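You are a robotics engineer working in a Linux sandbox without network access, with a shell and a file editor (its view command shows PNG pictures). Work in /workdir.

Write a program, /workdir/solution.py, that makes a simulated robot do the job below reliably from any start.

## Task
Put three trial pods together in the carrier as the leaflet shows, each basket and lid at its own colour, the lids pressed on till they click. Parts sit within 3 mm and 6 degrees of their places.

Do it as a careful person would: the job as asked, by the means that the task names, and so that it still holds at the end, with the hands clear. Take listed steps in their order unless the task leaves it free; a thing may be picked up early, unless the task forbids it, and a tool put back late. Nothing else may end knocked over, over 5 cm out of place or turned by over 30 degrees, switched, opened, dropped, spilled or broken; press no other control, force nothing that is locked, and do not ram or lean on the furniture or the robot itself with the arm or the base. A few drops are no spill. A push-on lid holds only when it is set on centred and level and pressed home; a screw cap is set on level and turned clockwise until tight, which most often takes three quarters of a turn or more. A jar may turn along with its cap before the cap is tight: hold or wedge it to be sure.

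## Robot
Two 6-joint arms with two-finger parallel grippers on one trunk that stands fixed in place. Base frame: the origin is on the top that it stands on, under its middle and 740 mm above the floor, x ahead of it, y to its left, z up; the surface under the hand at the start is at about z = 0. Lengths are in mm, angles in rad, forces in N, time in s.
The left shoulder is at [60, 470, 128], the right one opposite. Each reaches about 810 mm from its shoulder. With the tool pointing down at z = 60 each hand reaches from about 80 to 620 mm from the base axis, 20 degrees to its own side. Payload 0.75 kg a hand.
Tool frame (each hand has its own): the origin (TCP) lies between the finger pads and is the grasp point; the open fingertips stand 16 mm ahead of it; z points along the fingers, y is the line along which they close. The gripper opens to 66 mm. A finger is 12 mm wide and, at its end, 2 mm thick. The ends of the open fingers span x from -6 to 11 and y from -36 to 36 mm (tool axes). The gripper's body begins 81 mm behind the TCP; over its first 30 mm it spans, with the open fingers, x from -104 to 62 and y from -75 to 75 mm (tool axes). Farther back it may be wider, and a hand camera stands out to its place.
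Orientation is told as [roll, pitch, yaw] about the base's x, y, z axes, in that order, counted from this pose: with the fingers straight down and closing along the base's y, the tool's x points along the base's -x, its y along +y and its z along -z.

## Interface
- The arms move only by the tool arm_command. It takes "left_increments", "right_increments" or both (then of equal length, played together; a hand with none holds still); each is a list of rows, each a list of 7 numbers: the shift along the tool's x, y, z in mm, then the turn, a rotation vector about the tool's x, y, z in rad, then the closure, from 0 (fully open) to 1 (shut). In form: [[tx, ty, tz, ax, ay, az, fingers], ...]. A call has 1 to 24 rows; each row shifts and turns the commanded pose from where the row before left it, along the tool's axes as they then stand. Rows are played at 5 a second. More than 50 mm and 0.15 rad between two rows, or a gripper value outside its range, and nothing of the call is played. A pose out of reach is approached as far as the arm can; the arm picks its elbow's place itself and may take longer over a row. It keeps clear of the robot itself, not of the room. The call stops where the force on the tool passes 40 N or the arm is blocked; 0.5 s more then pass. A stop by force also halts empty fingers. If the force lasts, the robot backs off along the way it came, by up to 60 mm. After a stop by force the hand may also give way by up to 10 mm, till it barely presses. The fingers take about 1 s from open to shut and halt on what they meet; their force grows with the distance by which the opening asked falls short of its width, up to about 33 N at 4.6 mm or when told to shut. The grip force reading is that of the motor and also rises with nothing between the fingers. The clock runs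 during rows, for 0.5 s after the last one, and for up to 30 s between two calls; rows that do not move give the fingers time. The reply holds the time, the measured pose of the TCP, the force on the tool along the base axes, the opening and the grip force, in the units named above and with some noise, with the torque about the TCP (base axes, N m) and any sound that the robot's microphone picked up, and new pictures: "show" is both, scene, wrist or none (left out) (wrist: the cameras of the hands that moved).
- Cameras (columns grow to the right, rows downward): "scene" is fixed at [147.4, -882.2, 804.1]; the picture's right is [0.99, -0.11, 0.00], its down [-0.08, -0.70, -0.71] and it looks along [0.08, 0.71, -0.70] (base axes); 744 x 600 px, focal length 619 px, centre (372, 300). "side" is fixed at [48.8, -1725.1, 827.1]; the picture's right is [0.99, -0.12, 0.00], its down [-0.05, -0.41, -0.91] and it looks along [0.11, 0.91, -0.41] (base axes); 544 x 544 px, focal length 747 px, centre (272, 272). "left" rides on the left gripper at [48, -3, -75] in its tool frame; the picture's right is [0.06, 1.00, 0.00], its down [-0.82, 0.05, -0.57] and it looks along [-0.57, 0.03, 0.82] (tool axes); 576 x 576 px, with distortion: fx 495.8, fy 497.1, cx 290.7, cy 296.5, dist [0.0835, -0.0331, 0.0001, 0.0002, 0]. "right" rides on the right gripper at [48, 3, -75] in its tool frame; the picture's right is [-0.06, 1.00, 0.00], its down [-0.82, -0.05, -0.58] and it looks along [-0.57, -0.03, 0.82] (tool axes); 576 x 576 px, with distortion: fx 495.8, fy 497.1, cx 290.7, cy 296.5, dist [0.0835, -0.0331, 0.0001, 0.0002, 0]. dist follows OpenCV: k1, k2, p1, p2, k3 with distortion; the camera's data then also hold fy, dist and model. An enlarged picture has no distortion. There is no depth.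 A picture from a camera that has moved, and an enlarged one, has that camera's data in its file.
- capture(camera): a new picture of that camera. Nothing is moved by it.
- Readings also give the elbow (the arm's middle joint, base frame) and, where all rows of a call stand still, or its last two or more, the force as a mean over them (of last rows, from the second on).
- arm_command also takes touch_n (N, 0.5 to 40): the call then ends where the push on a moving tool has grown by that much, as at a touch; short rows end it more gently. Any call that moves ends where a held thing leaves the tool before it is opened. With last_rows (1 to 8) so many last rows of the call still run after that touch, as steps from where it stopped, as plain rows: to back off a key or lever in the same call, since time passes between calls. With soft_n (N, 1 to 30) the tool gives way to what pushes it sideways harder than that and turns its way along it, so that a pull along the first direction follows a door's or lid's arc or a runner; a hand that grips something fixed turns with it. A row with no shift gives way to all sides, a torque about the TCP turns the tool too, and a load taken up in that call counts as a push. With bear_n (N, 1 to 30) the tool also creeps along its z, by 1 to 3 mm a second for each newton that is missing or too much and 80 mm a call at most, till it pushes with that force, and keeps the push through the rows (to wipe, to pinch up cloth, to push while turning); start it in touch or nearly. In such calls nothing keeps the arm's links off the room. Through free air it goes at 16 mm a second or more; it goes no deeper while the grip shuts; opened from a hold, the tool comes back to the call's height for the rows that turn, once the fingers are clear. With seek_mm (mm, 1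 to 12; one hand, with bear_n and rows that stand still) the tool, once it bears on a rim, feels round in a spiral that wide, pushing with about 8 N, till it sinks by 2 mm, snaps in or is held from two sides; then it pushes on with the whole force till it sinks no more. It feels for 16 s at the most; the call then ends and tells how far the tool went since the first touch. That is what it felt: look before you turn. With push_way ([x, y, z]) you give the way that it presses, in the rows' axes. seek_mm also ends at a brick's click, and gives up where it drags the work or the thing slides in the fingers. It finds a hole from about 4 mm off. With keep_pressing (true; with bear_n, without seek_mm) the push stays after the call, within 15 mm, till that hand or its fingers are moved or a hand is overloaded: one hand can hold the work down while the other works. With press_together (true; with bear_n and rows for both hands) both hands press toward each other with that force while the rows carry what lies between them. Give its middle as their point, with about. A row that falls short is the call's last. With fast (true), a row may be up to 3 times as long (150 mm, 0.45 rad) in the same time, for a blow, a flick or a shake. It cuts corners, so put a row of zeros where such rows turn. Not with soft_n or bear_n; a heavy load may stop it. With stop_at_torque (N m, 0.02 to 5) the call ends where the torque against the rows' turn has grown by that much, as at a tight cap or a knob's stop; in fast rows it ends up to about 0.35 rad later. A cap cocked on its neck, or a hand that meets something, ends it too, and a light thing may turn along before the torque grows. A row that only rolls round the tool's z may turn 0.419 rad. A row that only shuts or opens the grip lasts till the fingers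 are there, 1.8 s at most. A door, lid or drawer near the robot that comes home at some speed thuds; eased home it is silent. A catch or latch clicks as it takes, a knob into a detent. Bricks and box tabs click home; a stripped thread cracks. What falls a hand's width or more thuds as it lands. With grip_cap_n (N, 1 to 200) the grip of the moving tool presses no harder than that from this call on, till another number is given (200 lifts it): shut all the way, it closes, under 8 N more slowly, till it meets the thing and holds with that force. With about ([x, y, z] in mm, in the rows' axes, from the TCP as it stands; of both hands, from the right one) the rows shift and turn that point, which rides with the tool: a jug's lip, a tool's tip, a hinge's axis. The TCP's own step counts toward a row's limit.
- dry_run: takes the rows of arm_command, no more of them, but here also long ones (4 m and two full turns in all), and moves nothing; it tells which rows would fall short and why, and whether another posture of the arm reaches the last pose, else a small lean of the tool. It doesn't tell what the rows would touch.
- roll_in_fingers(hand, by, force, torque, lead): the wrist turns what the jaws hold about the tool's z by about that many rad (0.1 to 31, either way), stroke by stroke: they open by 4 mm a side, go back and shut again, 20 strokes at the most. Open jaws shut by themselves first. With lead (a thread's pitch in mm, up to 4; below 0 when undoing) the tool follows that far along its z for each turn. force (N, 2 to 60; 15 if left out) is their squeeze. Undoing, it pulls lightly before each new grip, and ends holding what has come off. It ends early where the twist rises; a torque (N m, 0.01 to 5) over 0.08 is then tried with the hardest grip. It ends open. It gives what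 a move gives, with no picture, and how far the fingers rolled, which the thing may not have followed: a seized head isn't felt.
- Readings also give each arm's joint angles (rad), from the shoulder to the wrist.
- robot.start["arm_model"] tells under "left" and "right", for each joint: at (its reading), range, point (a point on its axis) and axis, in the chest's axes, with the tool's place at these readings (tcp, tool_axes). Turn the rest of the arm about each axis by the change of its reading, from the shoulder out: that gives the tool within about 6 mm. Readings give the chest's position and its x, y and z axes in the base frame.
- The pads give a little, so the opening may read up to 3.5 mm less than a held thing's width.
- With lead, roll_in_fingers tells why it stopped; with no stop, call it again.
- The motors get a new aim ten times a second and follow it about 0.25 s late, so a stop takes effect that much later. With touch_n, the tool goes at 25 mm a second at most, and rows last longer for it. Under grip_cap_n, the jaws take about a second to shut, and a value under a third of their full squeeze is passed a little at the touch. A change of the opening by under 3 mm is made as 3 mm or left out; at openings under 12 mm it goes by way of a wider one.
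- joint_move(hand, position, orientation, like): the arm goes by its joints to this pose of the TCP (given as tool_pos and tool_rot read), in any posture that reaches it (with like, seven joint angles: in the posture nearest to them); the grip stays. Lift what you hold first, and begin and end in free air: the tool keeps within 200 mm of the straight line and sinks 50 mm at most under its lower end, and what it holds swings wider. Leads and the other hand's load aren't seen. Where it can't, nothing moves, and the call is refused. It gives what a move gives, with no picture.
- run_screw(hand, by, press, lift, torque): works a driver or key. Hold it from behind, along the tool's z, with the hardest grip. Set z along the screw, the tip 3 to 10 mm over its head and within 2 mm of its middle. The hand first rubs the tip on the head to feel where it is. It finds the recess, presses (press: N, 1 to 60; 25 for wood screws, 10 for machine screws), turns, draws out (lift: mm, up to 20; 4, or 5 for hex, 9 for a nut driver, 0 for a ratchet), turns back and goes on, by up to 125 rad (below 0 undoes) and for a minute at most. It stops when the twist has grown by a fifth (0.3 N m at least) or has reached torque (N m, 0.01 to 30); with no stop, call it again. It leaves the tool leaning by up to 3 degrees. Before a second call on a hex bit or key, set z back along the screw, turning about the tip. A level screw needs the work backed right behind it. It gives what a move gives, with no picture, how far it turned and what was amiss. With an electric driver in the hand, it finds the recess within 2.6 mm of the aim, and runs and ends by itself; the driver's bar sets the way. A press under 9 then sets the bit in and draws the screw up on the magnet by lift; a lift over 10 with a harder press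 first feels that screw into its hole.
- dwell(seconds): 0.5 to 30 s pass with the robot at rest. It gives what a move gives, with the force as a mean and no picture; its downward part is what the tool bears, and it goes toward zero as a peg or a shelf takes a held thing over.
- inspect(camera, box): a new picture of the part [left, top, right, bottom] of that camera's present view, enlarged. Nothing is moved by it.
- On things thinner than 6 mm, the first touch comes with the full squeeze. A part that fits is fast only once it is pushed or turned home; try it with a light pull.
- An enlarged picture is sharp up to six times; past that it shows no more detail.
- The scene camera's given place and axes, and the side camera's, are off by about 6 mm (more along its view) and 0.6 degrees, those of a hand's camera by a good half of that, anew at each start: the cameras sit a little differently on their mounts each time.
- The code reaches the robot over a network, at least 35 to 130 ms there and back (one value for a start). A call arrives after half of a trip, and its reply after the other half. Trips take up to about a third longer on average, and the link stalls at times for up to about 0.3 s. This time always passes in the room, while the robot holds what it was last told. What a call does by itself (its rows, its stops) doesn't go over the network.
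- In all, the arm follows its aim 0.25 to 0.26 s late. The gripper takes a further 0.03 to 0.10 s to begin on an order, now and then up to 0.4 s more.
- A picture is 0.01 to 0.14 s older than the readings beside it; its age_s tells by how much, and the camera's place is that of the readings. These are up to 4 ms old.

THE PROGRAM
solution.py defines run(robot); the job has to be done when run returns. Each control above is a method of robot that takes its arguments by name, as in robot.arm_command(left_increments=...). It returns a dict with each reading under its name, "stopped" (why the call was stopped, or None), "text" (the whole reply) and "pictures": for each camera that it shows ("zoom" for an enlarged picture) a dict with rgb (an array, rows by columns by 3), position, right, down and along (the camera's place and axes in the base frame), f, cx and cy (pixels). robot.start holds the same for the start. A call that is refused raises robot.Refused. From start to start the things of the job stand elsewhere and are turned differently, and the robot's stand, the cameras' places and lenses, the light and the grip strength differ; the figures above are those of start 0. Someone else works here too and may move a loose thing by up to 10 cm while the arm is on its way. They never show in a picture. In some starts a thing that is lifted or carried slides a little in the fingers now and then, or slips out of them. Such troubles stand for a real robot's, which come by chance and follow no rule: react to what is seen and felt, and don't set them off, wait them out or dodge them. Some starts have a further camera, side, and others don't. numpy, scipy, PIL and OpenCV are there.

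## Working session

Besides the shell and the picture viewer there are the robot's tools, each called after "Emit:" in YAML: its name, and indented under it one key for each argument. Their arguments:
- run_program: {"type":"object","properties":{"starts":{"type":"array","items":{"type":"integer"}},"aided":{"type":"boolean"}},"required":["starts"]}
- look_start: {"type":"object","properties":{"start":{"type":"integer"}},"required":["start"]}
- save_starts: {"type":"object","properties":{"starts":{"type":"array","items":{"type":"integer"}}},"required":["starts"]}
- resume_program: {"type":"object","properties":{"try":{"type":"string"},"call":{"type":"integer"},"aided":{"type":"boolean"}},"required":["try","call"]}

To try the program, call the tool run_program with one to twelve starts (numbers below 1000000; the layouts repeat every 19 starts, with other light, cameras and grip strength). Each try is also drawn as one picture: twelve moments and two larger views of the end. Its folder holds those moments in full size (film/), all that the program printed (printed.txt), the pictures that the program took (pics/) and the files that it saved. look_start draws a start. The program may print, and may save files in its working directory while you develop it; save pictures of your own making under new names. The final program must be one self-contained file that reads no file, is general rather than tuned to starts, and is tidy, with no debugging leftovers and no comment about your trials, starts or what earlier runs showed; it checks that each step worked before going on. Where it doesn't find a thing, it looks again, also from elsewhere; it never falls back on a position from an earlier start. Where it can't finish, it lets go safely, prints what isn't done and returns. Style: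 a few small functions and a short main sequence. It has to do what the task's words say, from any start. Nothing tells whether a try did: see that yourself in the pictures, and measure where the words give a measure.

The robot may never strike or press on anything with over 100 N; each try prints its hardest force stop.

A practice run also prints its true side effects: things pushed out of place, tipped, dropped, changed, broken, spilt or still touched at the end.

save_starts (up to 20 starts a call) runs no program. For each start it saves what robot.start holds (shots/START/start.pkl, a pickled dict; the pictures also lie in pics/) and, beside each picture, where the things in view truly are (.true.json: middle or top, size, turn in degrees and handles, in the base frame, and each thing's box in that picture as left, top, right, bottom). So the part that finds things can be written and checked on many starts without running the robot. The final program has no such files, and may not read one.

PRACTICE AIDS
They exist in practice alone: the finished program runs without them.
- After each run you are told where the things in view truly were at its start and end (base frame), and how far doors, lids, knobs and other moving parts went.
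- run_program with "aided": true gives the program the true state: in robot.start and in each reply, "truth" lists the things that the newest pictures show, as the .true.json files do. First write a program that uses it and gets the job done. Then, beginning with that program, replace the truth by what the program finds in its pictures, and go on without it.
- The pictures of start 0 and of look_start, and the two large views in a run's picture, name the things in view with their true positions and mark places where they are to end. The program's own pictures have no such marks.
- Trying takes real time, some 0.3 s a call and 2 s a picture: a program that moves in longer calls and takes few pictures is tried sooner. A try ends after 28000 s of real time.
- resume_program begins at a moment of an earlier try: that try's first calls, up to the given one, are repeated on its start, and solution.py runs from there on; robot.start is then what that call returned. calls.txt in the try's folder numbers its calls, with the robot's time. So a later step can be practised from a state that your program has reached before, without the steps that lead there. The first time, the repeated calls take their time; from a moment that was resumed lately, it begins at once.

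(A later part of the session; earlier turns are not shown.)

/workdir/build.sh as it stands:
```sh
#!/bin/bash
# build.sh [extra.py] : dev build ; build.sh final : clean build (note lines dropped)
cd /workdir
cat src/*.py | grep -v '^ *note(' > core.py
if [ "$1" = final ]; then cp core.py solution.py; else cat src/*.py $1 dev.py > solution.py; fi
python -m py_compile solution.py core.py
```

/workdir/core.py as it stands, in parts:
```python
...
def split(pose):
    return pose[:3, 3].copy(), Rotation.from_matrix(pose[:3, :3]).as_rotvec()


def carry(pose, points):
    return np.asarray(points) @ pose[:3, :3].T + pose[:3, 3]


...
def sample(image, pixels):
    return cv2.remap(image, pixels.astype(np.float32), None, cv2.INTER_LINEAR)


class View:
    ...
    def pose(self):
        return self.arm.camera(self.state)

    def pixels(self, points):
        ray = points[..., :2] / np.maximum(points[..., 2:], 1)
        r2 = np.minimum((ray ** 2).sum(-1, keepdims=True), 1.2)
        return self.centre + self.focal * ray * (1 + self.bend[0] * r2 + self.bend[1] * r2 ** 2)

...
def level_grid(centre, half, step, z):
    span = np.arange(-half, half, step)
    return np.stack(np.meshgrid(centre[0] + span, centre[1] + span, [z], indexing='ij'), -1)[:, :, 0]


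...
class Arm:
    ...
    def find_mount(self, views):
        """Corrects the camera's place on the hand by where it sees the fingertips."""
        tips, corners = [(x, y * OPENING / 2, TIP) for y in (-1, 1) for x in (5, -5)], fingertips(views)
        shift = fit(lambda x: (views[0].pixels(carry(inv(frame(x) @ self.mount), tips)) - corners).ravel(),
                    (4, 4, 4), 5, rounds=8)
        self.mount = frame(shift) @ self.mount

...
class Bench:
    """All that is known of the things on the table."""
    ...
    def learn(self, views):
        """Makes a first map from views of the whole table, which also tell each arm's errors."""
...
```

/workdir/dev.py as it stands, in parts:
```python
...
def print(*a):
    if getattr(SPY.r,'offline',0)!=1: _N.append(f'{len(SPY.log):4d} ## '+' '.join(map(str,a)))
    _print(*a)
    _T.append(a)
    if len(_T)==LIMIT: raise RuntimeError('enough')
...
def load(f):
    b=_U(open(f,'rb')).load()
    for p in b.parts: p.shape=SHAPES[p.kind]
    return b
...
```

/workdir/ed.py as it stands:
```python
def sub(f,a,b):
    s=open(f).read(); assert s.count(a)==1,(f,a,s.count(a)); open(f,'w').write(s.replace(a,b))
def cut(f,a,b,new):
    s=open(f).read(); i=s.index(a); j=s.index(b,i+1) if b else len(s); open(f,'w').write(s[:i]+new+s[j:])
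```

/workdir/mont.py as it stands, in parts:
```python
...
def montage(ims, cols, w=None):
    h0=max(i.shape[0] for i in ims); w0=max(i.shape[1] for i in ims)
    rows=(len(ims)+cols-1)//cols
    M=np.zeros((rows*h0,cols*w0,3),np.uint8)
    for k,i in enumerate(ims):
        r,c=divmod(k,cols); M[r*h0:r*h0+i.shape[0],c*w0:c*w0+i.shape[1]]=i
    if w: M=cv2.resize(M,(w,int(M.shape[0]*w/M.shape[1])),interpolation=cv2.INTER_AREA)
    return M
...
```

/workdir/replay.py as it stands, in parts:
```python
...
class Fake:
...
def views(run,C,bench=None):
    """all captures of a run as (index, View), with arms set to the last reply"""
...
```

Emit:
run_program:
  starts: [401,402,403,404,405,406,407,408,409,410,411,412]
  aided: true

```text
start 401: the program did not end by itself; ended at 59 s after 43 calls; force stops 0; side effects: none; picture: runs/025_start401/film.png
truly, at the start (base frame, mm): empty pod cup middle [381.0, 102.0, 22.0], turned -149.0 degrees; teal filter basket middle [481.0, -219.0, 21.0], turned 138.0 degrees; empty pod cup middle [432.0, 224.0, 22.0], turned 52.0 degrees; brown filter basket middle [433.0, -324.0, 21.0], turned -77.0 degrees; empty pod cup middle [208.0, 131.0, 22.0], turned -81.0 degrees; blue filter basket middle [292.0, -351.0, 21.0], turned 56.0 degrees; teal pod lid middle [161.0, -119.0, 8.0], turned -20.0 degrees; brown pod lid middle [247.0, 36.0, 8.0], turned 10.0 degrees; blue pod lid middle [263.0, -54.0, 8.0], turned -18.0 degrees; pod leaflet middle [661.0, -180.0, 133.0], turned -90.0 degrees
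truly, at the end (base frame, mm): empty pod cup middle [381.0, 102.0, 22.0], turned -149.0 degrees; teal filter basket middle [481.0, -219.0, 21.0], turned 138.0 degrees; empty pod cup middle [432.0, 224.0, 22.0], turned 52.0 degrees; brown filter basket middle [433.0, -324.0, 21.0], turned -77.0 degrees; empty pod cup middle [208.0, 131.0, 22.0], turned -81.0 degrees; blue filter basket middle [292.0, -351.0, 21.0], turned 56.0 degrees; teal pod lid middle [161.0, -119.0, 8.0], turned -20.0 degrees; brown pod lid middle [247.0, 36.0, 8.0], turned 10.0 degrees; blue pod lid middle [263.0, -54.0, 8.0], turned -18.0 degrees

start 402: the program ran to its end; ended at 636 s after 456 calls; force stops 0; side effects: none; picture: runs/025_start402/film.png
truly, at the start (base frame, mm): empty pod cup middle [249.0, 214.0, 22.0], turned 68.0 degrees; teal filter basket middle [384.0, -334.0, 21.0], turned -3.0 degrees; empty pod cup middle [445.0, 361.0, 22.0], turned -35.0 degrees; brown filter basket middle [340.0, -430.0, 21.0], turned 39.0 degrees; empty pod cup middle [380.0, 142.0, 22.0], turned -96.0 degrees; blue filter basket middle [275.0, -251.0, 21.0], turned 136.0 degrees; teal pod lid middle [119.0, -201.0, 8.0], turned -27.0 degrees; brown pod lid middle [109.0, 64.0, 8.0], turned 23.0 degrees; blue pod lid middle [130.0, -42.0, 8.0], turned -85.0 degrees; pod leaflet middle [561.0, -104.0, 133.0], turned -95.0 degrees
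truly, at the end (base frame, mm): empty pod cup middle [310.0, -50.0, 36.0], turned 63.0 degrees; teal filter basket middle [309.0, 40.0, 47.0], turned 38.0 degrees; empty pod cup middle [310.0, 40.0, 36.0], turned -81.0 degrees; brown filter basket middle [310.0, -50.0, 47.0], turned 90.0 degrees; empty pod cup middle [310.0, -139.0, 36.0], turned -120.0 degrees; teal pod lid middle [310.0, 40.0, 62.0], turned -43.0 degrees; brown pod lid middle [309.0, -50.0, 63.0], turned -2.0 degrees; blue pod lid middle [310.0, -139.0, 63.0], turned -113.0 degrees
the empty cup is not where it was; trying again
All three pods are together.

start 403: the program ran to its end; ended at 643 s after 443 calls; force stops 0; side effects: none; picture: runs/025_start403/film.png
truly, at the start (base frame, mm): empty pod cup middle [177.0, 159.0, 22.0], turned 147.0 degrees; teal filter basket middle [304.0, -257.0, 21.0], turned 75.0 degrees; empty pod cup middle [337.0, -55.0, 22.0], turned 141.0 degrees; brown filter basket middle [363.0, -409.0, 21.0], turned -163.0 degrees; empty pod cup middle [285.0, 230.0, 22.0], turned 62.0 degrees; blue filter basket middle [126.0, -242.0, 21.0], turned -176.0 degrees; teal pod lid middle [37.0, -173.0, 8.0], turned 80.0 degrees; brown pod lid middle [116.0, 64.0, 8.0], turned -16.0 degrees; blue pod lid middle [55.0, -96.0, 8.0], turned 5.0 degrees; pod leaflet middle [508.0, -74.0, 133.0], turned -89.0 degrees
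truly, at the end (base frame, mm): empty pod cup middle [261.0, -50.0, 36.0], turned 149.0 degrees; teal filter basket middle [260.0, 41.0, 47.0], turned 104.0 degrees; empty pod cup middle [261.0, -140.0, 36.0], turned 180.0 degrees; brown filter basket middle [261.0, -50.0, 47.0], turned -111.0 degrees; empty pod cup middle [260.0, 40.0, 36.0], turned 41.0 degrees; blue filter basket middle [261.0, -140.0, 47.0], turned 166.0 degrees; teal pod lid middle [260.0, 40.0, 63.0], turned 55.0 degrees; brown pod lid middle [261.0, -50.0, 62.0], turned -35.0 degrees; blue pod lid middle [261.0, -140.0, 63.0], turned -26.0 degrees
All three pods are together.

start 404: the program did not end by itself; ended at 53 s after 42 calls; force stops 0; side effects: none; picture: runs/025_start404/film.png
truly, at the start (base frame, mm): empty pod cup middle [388.0, 100.0, 22.0], turned 142.0 degrees; teal filter basket middle [465.0, -315.0, 21.0], turned 116.0 degrees; empty pod cup middle [182.0, -89.0, 22.0], turned -80.0 degrees; brown filter basket middle [459.0, -430.0, 21.0], turned -17.0 degrees; empty pod cup middle [304.0, 196.0, 22.0], turned 77.0 degrees; blue filter basket middle [378.0, -356.0, 21.0], turned 35.0 degrees; teal pod lid middle [263.0, -176.0, 8.0], turned -5.0 degrees; brown pod lid middle [290.0, 31.0, 8.0], turned 29.0 degrees; blue pod lid middle [294.0, -58.0, 8.0], turned -20.0 degrees; pod leaflet middle [666.0, -33.0, 133.0], turned -87.0 degrees
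truly, at the end (base frame, mm): empty pod cup middle [388.0, 100.0, 22.0], turned 142.0 degrees; teal filter basket middle [465.0, -315.0, 21.0], turned 116.0 degrees; empty pod cup middle [182.0, -89.0, 22.0], turned -80.0 degrees; brown filter basket middle [459.0, -430.0, 21.0], turned -17.0 degrees; empty pod cup middle [304.0, 196.0, 22.0], turned 77.0 degrees; blue filter basket middle [378.0, -356.0, 21.0], turned 35.0 degrees; teal pod lid middle [263.0, -176.0, 8.0], turned -5.0 degrees; brown pod lid middle [290.0, 31.0, 8.0], turned 29.0 degrees; blue pod lid middle [294.0, -58.0, 8.0], turned -20.0 degrees

start 405: the program did not end by itself; ended at 55 s after 43 calls; force stops 0; side effects: none; picture: runs/025_start405/film.png
truly, at the start (base frame, mm): empty pod cup middle [402.0, 245.0, 22.0], turned -9.0 degrees; teal filter basket middle [456.0, -266.0, 21.0], turned -177.0 degrees; empty pod cup middle [452.0, 124.0, 22.0], turned -112.0 degrees; brown filter basket middle [389.0, -391.0, 21.0], turned 103.0 degrees; empty pod cup middle [296.0, 290.0, 22.0], turned 37.0 degrees; blue filter basket middle [337.0, -246.0, 21.0], turned 92.0 degrees; teal pod lid middle [135.0, -140.0, 8.0], turned -151.0 degrees; brown pod lid middle [115.0, 111.0, 8.0], turned 165.0 degrees; blue pod lid middle [191.0, -37.0, 8.0], turned -1.0 degrees; pod leaflet middle [624.0, -71.0, 133.0], turned -89.0 degrees
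truly, at the end (base frame, mm): empty pod cup middle [402.0, 245.0, 22.0], turned -9.0 degrees; teal filter basket middle [456.0, -266.0, 21.0], turned -177.0 degrees; empty pod cup middle [452.0, 124.0, 22.0], turned -112.0 degrees; brown filter basket middle [389.0, -391.0, 21.0], turned 103.0 degrees; empty pod cup middle [296.0, 290.0, 22.0], turned 37.0 degrees; blue filter basket middle [337.0, -246.0, 21.0], turned 92.0 degrees; teal pod lid middle [135.0, -140.0, 8.0], turned -151.0 degrees; brown pod lid middle [115.0, 111.0, 8.0], turned 165.0 degrees; blue pod lid middle [191.0, -37.0, 8.0], turned -1.0 degrees

start 406: the program did not end by itself; ended at 54 s after 42 calls; force stops 0; side effects: none; picture: runs/025_start406/film.png
truly, at the start (base frame, mm): empty pod cup middle [421.0, 208.0, 22.0], turned -39.0 degrees; teal filter basket middle [401.0, -333.0, 21.0], turned 33.0 degrees; empty pod cup middle [234.0, 98.0, 22.0], turned -82.0 degrees; brown filter basket middle [255.0, -443.0, 21.0], turned 18.0 degrees; empty pod cup middle [420.0, 5.0, 22.0], turned -74.0 degrees; blue filter basket middle [315.0, -327.0, 21.0], turned -36.0 degrees; teal pod lid middle [172.0, -165.0, 8.0], turned 73.0 degrees; brown pod lid middle [149.0, 49.0, 8.0], turned -96.0 degrees; blue pod lid middle [154.0, -77.0, 8.0], turned -84.0 degrees; pod leaflet middle [574.0, -125.0, 133.0], turned -90.0 degrees
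truly, at the end (base frame, mm): empty pod cup middle [421.0, 208.0, 22.0], turned -39.0 degrees; teal filter basket middle [401.0, -333.0, 21.0], turned 33.0 degrees; empty pod cup middle [234.0, 98.0, 22.0], turned -82.0 degrees; brown filter basket middle [255.0, -443.0, 21.0], turned 18.0 degrees; empty pod cup middle [420.0, 5.0, 22.0], turned -74.0 degrees; blue filter basket middle [315.0, -327.0, 21.0], turned -36.0 degrees; teal pod lid middle [172.0, -165.0, 8.0], turned 73.0 degrees; brown pod lid middle [149.0, 49.0, 8.0], turned -96.0 degrees; blue pod lid middle [154.0, -77.0, 8.0], turned -84.0 degrees

start 407: the program did not end by itself; ended at 59 s after 42 calls; force stops 0; side effects: none; picture: runs/025_start407/film.png
truly, at the start (base frame, mm): empty pod cup middle [357.0, 365.0, 22.0], turned -85.0 degrees; teal filter basket middle [480.0, -337.0, 21.0], turned 142.0 degrees; empty pod cup middle [265.0, 165.0, 22.0], turned -31.0 degrees; brown filter basket middle [188.0, -359.0, 21.0], turned 140.0 degrees; empty pod cup middle [176.0, 241.0, 22.0], turned 167.0 degrees; blue filter basket middle [339.0, -300.0, 21.0], turned 29.0 degrees; teal pod lid middle [80.0, -107.0, 8.0], turned -77.0 degrees; brown pod lid middle [82.0, 89.0, 8.0], turned -28.0 degrees; blue pod lid middle [150.0, -20.0, 8.0], turned -12.0 degrees; pod leaflet middle [548.0, -38.0, 133.0], turned -97.0 degrees
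truly, at the end (base frame, mm): empty pod cup middle [357.0, 365.0, 22.0], turned -85.0 degrees; teal filter basket middle [480.0, -337.0, 21.0], turned 142.0 degrees; empty pod cup middle [265.0, 165.0, 22.0], turned -31.0 degrees; brown filter basket middle [188.0, -359.0, 21.0], turned 140.0 degrees; empty pod cup middle [176.0, 241.0, 22.0], turned 167.0 degrees; blue filter basket middle [339.0, -300.0, 21.0], turned 29.0 degrees; teal pod lid middle [80.0, -107.0, 8.0], turned -77.0 degrees; brown pod lid middle [82.0, 89.0, 8.0], turned -28.0 degrees; blue pod lid middle [150.0, -20.0, 8.0], turned -12.0 degrees

start 408: the program did not end by itself; ended at 61 s after 43 calls; force stops 0; side effects: none; picture: runs/025_start408/film.png
truly, at the start (base frame, mm): empty pod cup middle [451.0, 291.0, 22.0], turned -127.0 degrees; teal filter basket middle [506.0, -266.0, 21.0], turned 7.0 degrees; empty pod cup middle [490.0, 5.0, 22.0], turned -28.0 degrees; brown filter basket middle [483.0, -369.0, 21.0], turned 130.0 degrees; empty pod cup middle [342.0, 220.0, 22.0], turned -82.0 degrees; blue filter basket middle [347.0, -379.0, 21.0], turned 96.0 degrees; teal pod lid middle [213.0, -193.0, 8.0], turned -39.0 degrees; brown pod lid middle [222.0, 69.0, 8.0], turned 2.0 degrees; blue pod lid middle [241.0, -93.0, 8.0], turned 128.0 degrees; pod leaflet middle [676.0, -100.0, 133.0], turned -90.0 degrees
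truly, at the end (base frame, mm): empty pod cup middle [451.0, 291.0, 22.0], turned -127.0 degrees; teal filter basket middle [506.0, -266.0, 21.0], turned 7.0 degrees; empty pod cup middle [490.0, 5.0, 22.0], turned -28.0 degrees; brown filter basket middle [483.0, -369.0, 21.0], turned 130.0 degrees; empty pod cup middle [342.0, 220.0, 22.0], turned -82.0 degrees; blue filter basket middle [347.0, -379.0, 21.0], turned 96.0 degrees; teal pod lid middle [213.0, -193.0, 8.0], turned -39.0 degrees; brown pod lid middle [222.0, 69.0, 8.0], turned 2.0 degrees; blue pod lid middle [241.0, -93.0, 8.0], turned 128.0 degrees

start 409: the program did not end by itself; ended at 55 s after 42 calls; force stops 0; side effects: none; picture: runs/025_start409/film.png
truly, at the start (base frame, mm): empty pod cup middle [237.0, 234.0, 22.0], turned -107.0 degrees; teal filter basket middle [404.0, -282.0, 21.0], turned -179.0 degrees; empty pod cup middle [355.0, 173.0, 22.0], turned -27.0 degrees; brown filter basket middle [335.0, -486.0, 21.0], turned 125.0 degrees; empty pod cup middle [177.0, 124.0, 22.0], turned -163.0 degrees; blue filter basket middle [176.0, -345.0, 21.0], turned 169.0 degrees; teal pod lid middle [169.0, -262.0, 8.0], turned 172.0 degrees; brown pod lid middle [111.0, -6.0, 8.0], turned -179.0 degrees; blue pod lid middle [110.0, -181.0, 8.0], turned 176.0 degrees; pod leaflet middle [562.0, -128.0, 133.0], turned -95.0 degrees
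truly, at the end (base frame, mm): empty pod cup middle [237.0, 234.0, 22.0], turned -107.0 degrees; teal filter basket middle [404.0, -282.0, 21.0], turned -179.0 degrees; empty pod cup middle [355.0, 173.0, 22.0], turned -27.0 degrees; brown filter basket middle [335.0, -486.0, 21.0], turned 125.0 degrees; empty pod cup middle [177.0, 124.0, 22.0], turned -163.0 degrees; blue filter basket middle [176.0, -345.0, 21.0], turned 169.0 degrees; teal pod lid middle [169.0, -262.0, 8.0], turned 172.0 degrees; brown pod lid middle [111.0, -6.0, 8.0], turned -179.0 degrees; blue pod lid middle [110.0, -181.0, 8.0], turned 176.0 degrees

start 410: the program did not end by itself; ended at 59 s after 42 calls; force stops 0; side effects: none; picture: runs/025_start410/film.png
truly, at the start (base frame, mm): empty pod cup middle [402.0, 316.0, 22.0], turned -119.0 degrees; teal filter basket middle [521.0, -269.0, 21.0], turned -70.0 degrees; empty pod cup middle [506.0, 126.0, 22.0], turned -68.0 degrees; brown filter basket middle [449.0, -336.0, 21.0], turned 91.0 degrees; empty pod cup middle [512.0, -122.0, 22.0], turned -59.0 degrees; blue filter basket middle [343.0, -472.0, 21.0], turned 122.0 degrees; teal pod lid middle [197.0, -257.0, 8.0], turned 106.0 degrees; brown pod lid middle [219.0, -68.0, 8.0], turned 113.0 degrees; blue pod lid middle [217.0, -171.0, 8.0], turned -94.0 degrees; pod leaflet middle [671.0, -80.0, 133.0], turned -92.0 degrees
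truly, at the end (base frame, mm): empty pod cup middle [402.0, 316.0, 22.0], turned -119.0 degrees; teal filter basket middle [521.0, -269.0, 21.0], turned -70.0 degrees; empty pod cup middle [506.0, 126.0, 22.0], turned -68.0 degrees; brown filter basket middle [449.0, -336.0, 21.0], turned 91.0 degrees; empty pod cup middle [512.0, -122.0, 22.0], turned -59.0 degrees; blue filter basket middle [343.0, -472.0, 21.0], turned 122.0 degrees; teal pod lid middle [197.0, -257.0, 8.0], turned 106.0 degrees; brown pod lid middle [219.0, -68.0, 8.0], turned 113.0 degrees; blue pod lid middle [217.0, -171.0, 8.0], turned -94.0 degrees

start 411: the program did not end by itself; ended at 59 s after 43 calls; force stops 0; side effects: none; picture: runs/025_start411/film.png
truly, at the start (base frame, mm): empty pod cup middle [275.0, 133.0, 22.0], turned -78.0 degrees; teal filter basket middle [451.0, -286.0, 21.0], turned -9.0 degrees; empty pod cup middle [545.0, 97.0, 22.0], turned -33.0 degrees; brown filter basket middle [406.0, -380.0, 21.0], turned 124.0 degrees; empty pod cup middle [392.0, 275.0, 22.0], turned 3.0 degrees; blue filter basket middle [294.0, -308.0, 21.0], turned 6.0 degrees; teal pod lid middle [221.0, -101.0, 8.0], turned 113.0 degrees; brown pod lid middle [167.0, 5.0, 8.0], turned 161.0 degrees; blue pod lid middle [260.0, 14.0, 8.0], turned -11.0 degrees; pod leaflet middle [625.0, -211.0, 133.0], turned -80.0 degrees
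truly, at the end (base frame, mm): empty pod cup middle [275.0, 133.0, 22.0], turned -78.0 degrees; teal filter basket middle [451.0, -286.0, 21.0], turned -9.0 degrees; empty pod cup middle [545.0, 97.0, 22.0], turned -33.0 degrees; brown filter basket middle [406.0, -380.0, 21.0], turned 124.0 degrees; empty pod cup middle [392.0, 275.0, 22.0], turned 3.0 degrees; blue filter basket middle [294.0, -308.0, 21.0], turned 6.0 degrees; teal pod lid middle [221.0, -101.0, 8.0], turned 113.0 degrees; brown pod lid middle [167.0, 5.0, 8.0], turned 161.0 degrees; blue pod lid middle [260.0, 14.0, 8.0], turned -11.0 degrees; pod leaflet middle [625.0, -211.0, 133.0], turned -80.0 degrees

start 412: the program ran to its end; ended at 661 s after 459 calls; force stops 0; side effects: none; picture: runs/025_start412/film.png
truly, at the start (base frame, mm): empty pod cup middle [195.0, 169.0, 22.0], turned -120.0 degrees; teal filter basket middle [380.0, -327.0, 21.0], turned -123.0 degrees; empty pod cup middle [347.0, 362.0, 22.0], turned -125.0 degrees; brown filter basket middle [366.0, -464.0, 21.0], turned 82.0 degrees; empty pod cup middle [335.0, 176.0, 22.0], turned -76.0 degrees; blue filter basket middle [198.0, -309.0, 21.0], turned -104.0 degrees; teal pod lid middle [144.0, -206.0, 8.0], turned 87.0 degrees; brown pod lid middle [166.0, 67.0, 8.0], turned -161.0 degrees; blue pod lid middle [132.0, -81.0, 8.0], turned 88.0 degrees; pod leaflet middle [512.0, 2.0, 133.0], turned -91.0 degrees
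truly, at the end (base frame, mm): empty pod cup middle [309.0, -140.0, 36.0], turned -149.0 degrees; teal filter basket middle [310.0, 41.0, 47.0], turned -83.0 degrees; empty pod cup middle [310.0, 40.0, 36.0], turned -166.0 degrees; brown filter basket middle [310.0, -50.0, 47.0], turned 142.0 degrees; empty pod cup middle [310.0, -50.0, 36.0], turned -90.0 degrees; blue filter basket middle [309.0, -140.0, 47.0], turned -104.0 degrees; teal pod lid middle [310.0, 40.0, 62.0], turned 79.0 degrees; brown pod lid middle [310.0, -50.0, 63.0], turned 179.0 degrees; blue pod lid middle [309.0, -140.0, 63.0], turned 62.0 degrees
All three pods are together.
```

```bash
cd /workdir; ls -la runs/025_start401 runs/025_start404; cat runs/025_start401/printed.txt; tail -3 runs/025_start401/calls.txt | cut -c1-300; free -m; df -h /workdir /tmp; nproc; du -sh runs; cat /sys/fs/cgroup/memory.max /sys/fs/cgroup/memory.peak /sys/fs/cgroup/memory.events 2>/dev/null
```

```text
runs/025_start401:
total 936
drwxr-xr-x   4 agent agent   4096 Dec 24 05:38 .
drwxr-xr-x 100 agent agent   4096 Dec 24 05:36 ..
-rw-r--r--   1 agent agent    861 Jan  1  1970 calls.txt
drwxr-xr-x   2 agent agent   4096 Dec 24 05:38 film
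-rw-r--r--   1 agent agent 886907 Jan  1  1970 film.png
drwxr-xr-x   2 agent agent   4096 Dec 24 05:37 pics
-rw-r--r--   1 agent agent      0 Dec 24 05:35 printed.txt
-rw-r--r--   1 agent agent  46164 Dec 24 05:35 solution.py

runs/025_start404:
total 936
drwxr-xr-x   4 agent agent   4096 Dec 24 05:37 .
drwxr-xr-x 100 agent agent   4096 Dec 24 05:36 ..
-rw-r--r--   1 agent agent    838 Jan  1  1970 calls.txt
drwxr-xr-x   2 agent agent   4096 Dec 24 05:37 film
-rw-r--r--   1 agent agent 885654 Jan  1  1970 film.png
drwxr-xr-x   2 agent agent   4096 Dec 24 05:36 pics
-rw-r--r--   1 agent agent      0 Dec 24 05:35 printed.txt
-rw-r--r--   1 agent agent  46164 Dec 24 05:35 solution.py
41 52.3 s capture
42 54.6 s arm_command
43 59.0 s capture
               total        used        free      shared  buff/cache   available
Mem:            3984         344        3660          13         200        3640
Swap:              0           0           0
Filesystem      Size  Used Avail Use% Mounted on
/dev/vda        252G  4.6G   77G   6% /
/dev/vda        252G  4.6G   77G   6% /
2
2.9G	runs
```

```bash
cd /workdir && (dmesg 2>/dev/null | tail -5); cat > tmem.py <<'E'
import core as C, sys, time, itertools, resource
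from replay import *
rss=lambda:resource.getrusage(resource.RUSAGE_SELF).ru_maxrss//1024
run=sys.argv[1]
f=Fake(run); print('start',rss()); t=time.process_time(); b=C.Bench(f); V=list(itertools.islice(views(run,C,b),18)); print('views',rss())
for a in b.arms: a.find_mount([v for v in V if v.arm is a])
print('mount',rss())
b.learn(V); print('learn',rss(),time.process_time()-t)
E
python tmem.py runs/025_start402; cp core.py /tmp/core_new.py; cat old/src_v3/*.py | grep -v '^ *note(' > core.py; python tmem.py runs/025_start402; cp /tmp/core_new.py core.py; diff old/src_v3/b_vis.py src/b_vis.py | head -90
```

```text
start 105
views 266
mount 298
learn 1300 15.118457755
start 105
views 267
mount 298
learn 298 17.770781912
24a25
>         self.table_light = np.median(self.light[table]) if table.any() else 100
48,51c49,53
<         cold, plain = ramp(cool, 0.15, 0.35), ramp(abs(cool + 0.04), 0.35, 0.22)
<         maps = dict(teal=cold * ramp(green, 0.02, 0.12), blue=cold * ramp(green, 0.1, 0),
<                     brown=ramp(cool, -0.2, -0.35) * ramp(green, 0.12, 0.04), light=np.log(light + 4),
<                     table=plain * ramp(green, 0.09, 0.13), grey=plain * ramp(green, 0.13, 0.09), seen=1)
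---
>         cold, warm, plain = ramp(cool, 0.15, 0.35), ramp(cool, -0.2, -0.35), ramp(abs(cool + 0.04), 0.35, 0.22)
>         grey = plain * ramp(green, 0.13, 0.09)
>         maps = dict(teal=cold * ramp(green, 0.02, 0.12), blue=cold * ramp(green, 0.1, 0), table=plain - grey,
>                     brown=warm * ramp(green, 0.12, 0.04), warm=ramp(cool, -0.3, -0.45), light=np.log(light + 4),
>                     grey=grey, pale=grey * ramp(light / self.table_light, 0.4, 1.1), seen=1)
78,82c80,84
< def candidates(view, kind, step=2):
<     """Colours and tops of what may be parts of this kind, standing on the table."""
<     camera, height = view.pose(), SHAPES[kind].height
<     drop = camera[2, 3] - height
<     grid = level_grid(camera[:2, 3] + 1.2 * drop * camera[:2, 2], 1.2 * drop, step, height)
---
> def rings(view, level, step=2):
>     """A level grid over what the view shows, and a function for a surface's share in a ring round each point."""
>     camera = view.pose()
>     drop = camera[2, 3] - level
>     grid = level_grid(camera[:2, 3] + 1.2 * drop * camera[:2, 2], 1.2 * drop, step, level)
86c88
<     def share(name, inner, outer):
---
>     def ring(name, inner, outer):
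88c90,93
<         return cv2.filter2D(maps[name], -1, kernel / kernel.sum(), borderType=cv2.BORDER_CONSTANT)
---
>         share = cv2.filter2D(maps[name], -1, kernel / kernel.sum(), borderType=cv2.BORDER_CONSTANT)
>         return share if name == 'seen' else share / np.maximum(ring('seen', inner, outer), 0.05)
> 
>     return grid, ring
90,91d94
<     def ring(name, inner, outer):
<         return share(name, inner, outer) / np.maximum(share('seen', inner, outer), 0.05)
93,97c96,144
<     in_view = share('seen', 0, 28) > 0.6
<     for colour in [None] if kind == 'cup' else COLOURS:
<         score = cv2.GaussianBlur(likeness(kind, colour, ring) * in_view, (0, 0), 1)
<         for point in grid[(score == maximum_filter(score, 19)) & (score > 0.4)]:
<             yield colour, point
---
> def summits(score, ring):
>     """Where a score for the points of such a grid has a clear peak."""
>     score = cv2.GaussianBlur(score * (ring('seen', 0, 28) > 0.6), (0, 0), 1)
>     return (score == maximum_filter(score, 19)) & (score > 0.4)
> 
> 
> def candidates(view, kind):
>     """Colours and tops of what may be parts of this kind, standing on the table."""
>     grid, ring = rings(view, SHAPES[kind].height)
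>     return [(colour, top) for colour in ([None] if kind == 'cup' else COLOURS)
>             for top in grid[summits(likeness(kind, colour, ring), ring)]]
> 
> 
> def skins(kind, colour):
>     return {'cup': ['pale'], 'basket': ['warm', colour], 'lid': [colour]}[kind]
> 
> 
> def strays(view, kind, colour):
>     """Points where the view shows a patch of such a part's surface, with some table round it."""
>     grid, ring = rings(view, 20)
>     skin = skins(kind, colour)[0]
>     return grid[summits(np.minimum(ring(skin, 0, 20) - ring(skin, 32, 42), ring('table', 32, 42) + 0.2), ring)]
> 
> 
> def silhouette(view, kind, colour, near):
>     """How well a part that rests near this point can match the view, and its tilt, x, y and heading when it does."""
>     eye = view.pose()[:3, 3]
> 
>     def shadow(points):
>         return eye + (points - eye) * eye[2] / (eye[2] - points[..., 2:])
> 
>     grid = level_grid(shadow(near), 80, 1, 0)
>     maps = view.from_above(grid)
>     skin = np.max([maps[name] for name in skins(kind, colour)], 0)
>     sign = 1.3 * skin - 0.7 * maps['table'] - 0.3 * maps['seen']
> 
>     def cover(place, tilt):
>         outline = 16 * (shadow(carry(resting(kind, tilt, *place), body(kind))) - grid[0, 0])[:, 1::-1]
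>         return cv2.fillConvexPoly(np.zeros_like(sign), cv2.convexHull(outline.astype(np.int32)), 1, shift=4)
> 
>     (wide, high), (narrow, low) = PROFILES[kind][-2:]
>     side, found = np.arctan2(low - high, wide - narrow), []
>     for tilt, heading in [(np.pi, 0)] + [(side, heading) for heading in np.arange(0, 6.2, 0.79)]:
>         simplex = (*near[:2], heading) + np.eye(4, 3) * (8, 8, 0.4)
```

```bash
cd /workdir && python - <<'E'
from ed import *
sub('src/b_vis.py','''    def ring(name, inner, outer):
        kernel = ((radius >= inner) & (radius < outer)).astype(np.float32)
        share = cv2.filter2D(maps[name], -1, kernel / kernel.sum(), borderType=cv2.BORDER_CONSTANT)
        return share if name == 'seen' else share / np.maximum(ring('seen', inner, outer), 0.05)
''','''    def share(name, inner, outer):
        kernel = ((radius >= inner) & (radius < outer)).astype(np.float32)
        return cv2.filter2D(maps[name], -1, kernel / kernel.sum(), borderType=cv2.BORDER_CONSTANT)

    def ring(name, inner, outer):
        return share(name, inner, outer) / (1 if name == 'seen' else np.maximum(share('seen', inner, outer), 0.05))
''')
E
./build.sh; python tmem.py runs/025_start402; python scan.py runs/025_start{402,403,412}; du -sh runs/* | sort -h | tail -3
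```

```text
start 105
views 267
mount 298
learn 303 17.81806811
runs/025_start402 456
       98 ## the empty cup is not where it was; trying again
      428    approach 16 left -2.2 [0.1 0.6 0. ] push -0.3 2
     381 force [-0.6, 0.1, -0.3] [2.0, 1.8, 13.8]
     383 force [0.1, 0.6, 0.5] [-1.2, -4.8, 13.9]
     384 force [-0.2, 0.8, 0.5] [-1.8, -5.0, 15.0]
runs/025_start403 443
      131    approach 16 left -1.2 [-0.1 -0.5  0. ] push 0.6 2
     435 force [0.4, 0.2, 0.4] [-0.3, 0.4, 16.2]
runs/025_start412 459
     basket #1  240   held [ 0.4 -0.   3.9] [-0.2  0.4  0. ] 0.96 45.9
     lid #3  344   held [0.1 0.  0. ] [-0.   0.7 -0. ] 0.98 54.1
cup off pct [0.8 1.2 1.3]
basket off pct [0.5 1.3 2.3]
lid off pct [0.7 0.9 1. ]
snap at (array([ 0, 17, 23]), array([6, 1, 2]))
74M	runs/004_start1
79M	runs/004_start7
82M	runs/004_start13
```

```bash
cd /workdir && cat t9.py; cat mont.py; ls runs/024_start301 runs/024_start301/pics | head -30; tail -12 runs/024_start30[1235]/notes.txt | cut -c1-200
```

```text
import sys
from replay import *
import core as C
run=sys.argv[1]; want=list(map(int,sys.argv[2:]))
f=Fake(run); ims=[]
for i in want:
    n,k,r=f.log[i-1]
    p=list(r['pictures'].values())[0]; im=cv2.imread(p['file']); ims.append(im)
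    print(i,k,[(t['name'][-9:],t['centre'],t['tilt']) for t in r.get('truth',[]) if np.hypot(*(t['centre'][:2]-np.array(p['position'])[:2]))<130])
cv2.imwrite('tmp/a.png',montage(ims,min(3,len(ims)),576*min(3,len(ims))))
import sys, cv2, numpy as np
def montage(ims, cols, w=None):
    h0=max(i.shape[0] for i in ims); w0=max(i.shape[1] for i in ims)
    rows=(len(ims)+cols-1)//cols
    M=np.zeros((rows*h0,cols*w0,3),np.uint8)
    for k,i in enumerate(ims):
        r,c=divmod(k,cols); M[r*h0:r*h0+i.shape[0],c*w0:c*w0+i.shape[1]]=i
    if w: M=cv2.resize(M,(w,int(M.shape[0]*w/M.shape[1])),interpolation=cv2.INTER_AREA)
    return M
if __name__=='__main__':
    out,cols,w=sys.argv[1],int(sys.argv[2]),int(sys.argv[3])
    ims=[]
    for f in sys.argv[4:]:
        i=cv2.imread(f); cv2.putText(i,f[-30:],(5,18),0,0.6,(0,255,255),1); ims.append(i)
    cv2.imwrite(out,montage(ims,cols,w or None))
runs/024_start301:
calls.txt
ck_324.pkl
film
film.png
log.pkl
notes.txt
pics
printed.txt
solution.py

runs/024_start301/pics:
000_left.json
000_left.png
000_right.json
000_right.png
000_scene.json
000_scene.png
000_side.json
000_side.png
007_right.json
007_right.png
010_right.json
010_right.png
012_right.json
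012_right.png
014_right.json
014_right.png
018_right.json
018_right.pngtail: option used in invalid context -- 1
```

```bash
cd /workdir && for r in runs/024_start30[1235]; do echo $r; grep -h "'name'" $r/notes.txt | python -c "
import sys
for l in sys.stdin:
    t=eval(l[5:]); print('  ',t['name'],t['centre'],t['tilt'])
"; done; python - <<'E'
import glob,cv2,os
from mont import montage
fs=sorted(glob.glob('runs/024_start301/pics/*.png'),key=lambda f:int(os.path.basename(f).split('_')[0]))[-18:]
ims=[cv2.imread(f) for f in fs]
cv2.imwrite('tmp/a.png',montage([ims[i] for i in (0,1,2,3,5,6,7,10,11,12,15,16)],4,1800))
E
```

```text
runs/024_start301
   empty pod cup [26.0, 208.0, 21.0] 81
   teal filter basket [443.0, -251.0, 21.0] 180
   empty pod cup [469.0, 198.0, 22.0] 0
   brown filter basket [448.0, -300.0, 21.0] 0
   empty pod cup [307.0, 117.0, 21.0] 81
   blue filter basket [232.0, -268.0, 20.0] 76
   teal pod lid [395.0, -227.0, 8.0] 180
   brown pod lid [296.0, 14.0, 8.0] 0
   blue pod lid [152.0, -117.0, 8.0] 180
runs/024_start302
   empty pod cup [316.0, 124.0, 21.0] 81
   teal filter basket [387.0, -368.0, 21.0] 180
   empty pod cup [172.0, 340.0, 21.0] 81
   brown filter basket [240.0, -417.0, 21.0] 0
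   empty pod cup [372.0, 147.0, 22.0] 0
   blue filter basket [409.0, -294.0, 21.0] 0
   teal pod lid [97.0, -238.0, 8.0] 180
   brown pod lid [171.0, -23.0, 28.0] 90
   blue pod lid [205.0, -135.0, 8.0] 0
runs/024_start303
   empty pod cup [352.0, -106.0, 21.0] 81
   teal filter basket [326.0, -281.0, 21.0] 180
   empty pod cup [413.0, 193.0, 21.0] 81
   brown filter basket [359.0, -390.0, 21.0] 180
   empty pod cup [277.0, 175.0, 21.0] 81
   blue filter basket [124.0, -350.0, 21.0] 0
   teal pod lid [84.0, -282.0, 8.0] 180
   brown pod lid [107.0, 76.0, 8.0] 180
   blue pod lid [80.0, -126.0, 28.0] 90
runs/024_start305
   empty pod cup [309.0, 83.0, 21.0] 81
   teal filter basket [350.0, -347.0, 21.0] 180
   empty pod cup [377.0, 229.0, 22.0] 0
   brown filter basket [304.0, -319.0, 21.0] 0
   empty pod cup [75.0, 118.0, 21.0] 81
   blue filter basket [157.0, -335.0, 21.0] 180
   teal pod lid [176.0, -109.0, 8.0] 180
   brown pod lid [124.0, 147.0, 8.0] 180
   blue pod lid [108.0, -118.0, 8.0] 180
```

View /workdir/tmp/a.png

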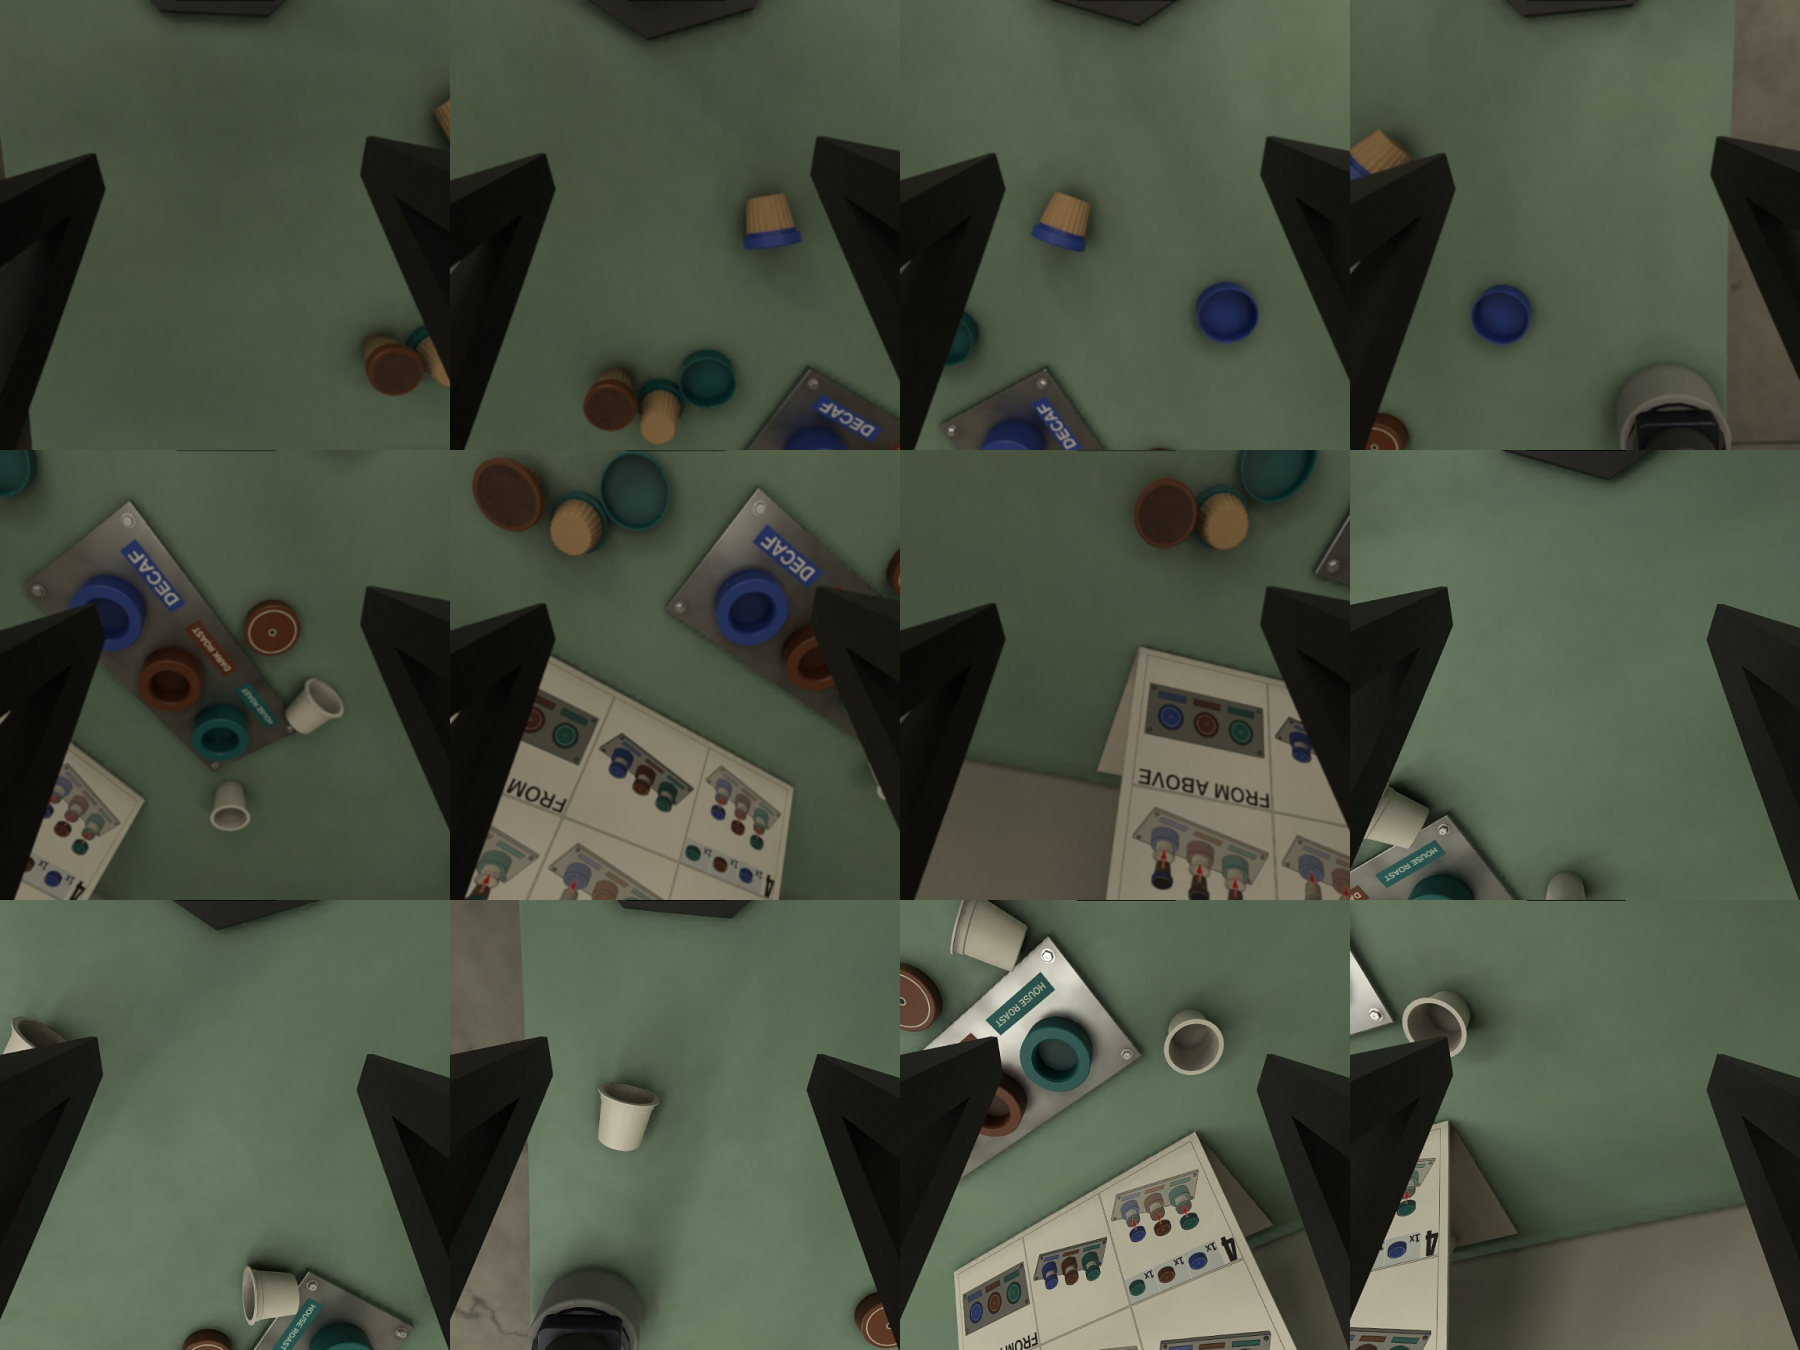

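```bash
cd /workdir && cat > t21.py <<'E'
import sys,pickle,glob
from replay import *
import core as C
class U(pickle.Unpickler):
    def persistent_load(s,n): return None if n in('START','SPY') else getattr(C,n)
for run in sys.argv[1:]:
    f=Fake(run); b=U(open(sorted(glob.glob(run+'/ck_*.pkl'))[-1],'rb')).load()
    for a in b.arms: a.reply=f.start
    V=list(views(run,C,b))[-18:]; T=[t for t in f.log[-1][2]['truth'] if 'leaf' not in t['name']]
    for t in T:
        if 'basket' in t['name'] or 'brown' in t['name']:
            out=[]
            for v in V:
                p=np.array(t['centre']); p[2]*=1.9
                g=C.level_grid(p,8,1,p[2]); px=v.pixels(C.carry(np.linalg.inv(v.pose()),g))
                if C.sample(v.clear,px).min()>0.9: out.append([np.median(C.sample(c,px)) for c in (v.green,v.cool,v.light/v.table_light)])
            if out: print(run[-3:],t['name'],t['tilt'],'min',np.min(out,0),'max',np.max(out,0))
E
python t21.py runs/024_start30[1235]
```

```text
301 teal filter basket 180 min [ 0.09 -0.55  1.16] max [ 0.09 -0.52  1.19]
301 brown filter basket 0 min [-0.02 -0.5   0.44] max [-0.02 -0.44  0.51]
301 blue filter basket 76 min [ 0.08 -0.54  1.13] max [ 0.09 -0.44  1.14]
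301 brown pod lid 0 min [-0.04 -1.    0.55] max [ 0.   -0.41  0.79]
302 teal filter basket 180 min [ 0.09 -0.53  1.1 ] max [ 0.11 -0.51  1.17]
302 brown filter basket 0 min [-0.02 -0.46  0.41] max [-0.02 -0.44  0.51]
302 blue filter basket 0 min [-0.02 -0.46  0.48] max [-0.01 -0.45  0.5 ]
302 brown pod lid 90 min [-0.03 -1.03  0.5 ] max [ 0.01 -0.48  0.73]
303 teal filter basket 180 min [ 0.08 -0.53  1.12] max [ 0.08 -0.51  1.2 ]
303 brown filter basket 180 min [ 0.07 -0.53  1.11] max [ 0.08 -0.51  1.15]
303 blue filter basket 0 min [-0.04 -0.49  0.42] max [-0.04 -0.44  0.46]
303 brown pod lid 180 min [-0.04 -1.    0.4 ] max [-0.02 -0.31  0.63]
305 teal filter basket 180 min [ 0.07 -0.53  1.09] max [ 0.07 -0.52  1.14]
305 brown filter basket 0 min [-0.05 -0.46  0.44] max [-0.05 -0.45  0.47]
305 blue filter basket 180 min [ 0.06 -0.53  1.04] max [ 0.07 -0.52  1.09]
305 brown pod lid 180 min [-0.06 -1.09  0.35] max [-0.01 -0.29  0.69]
```

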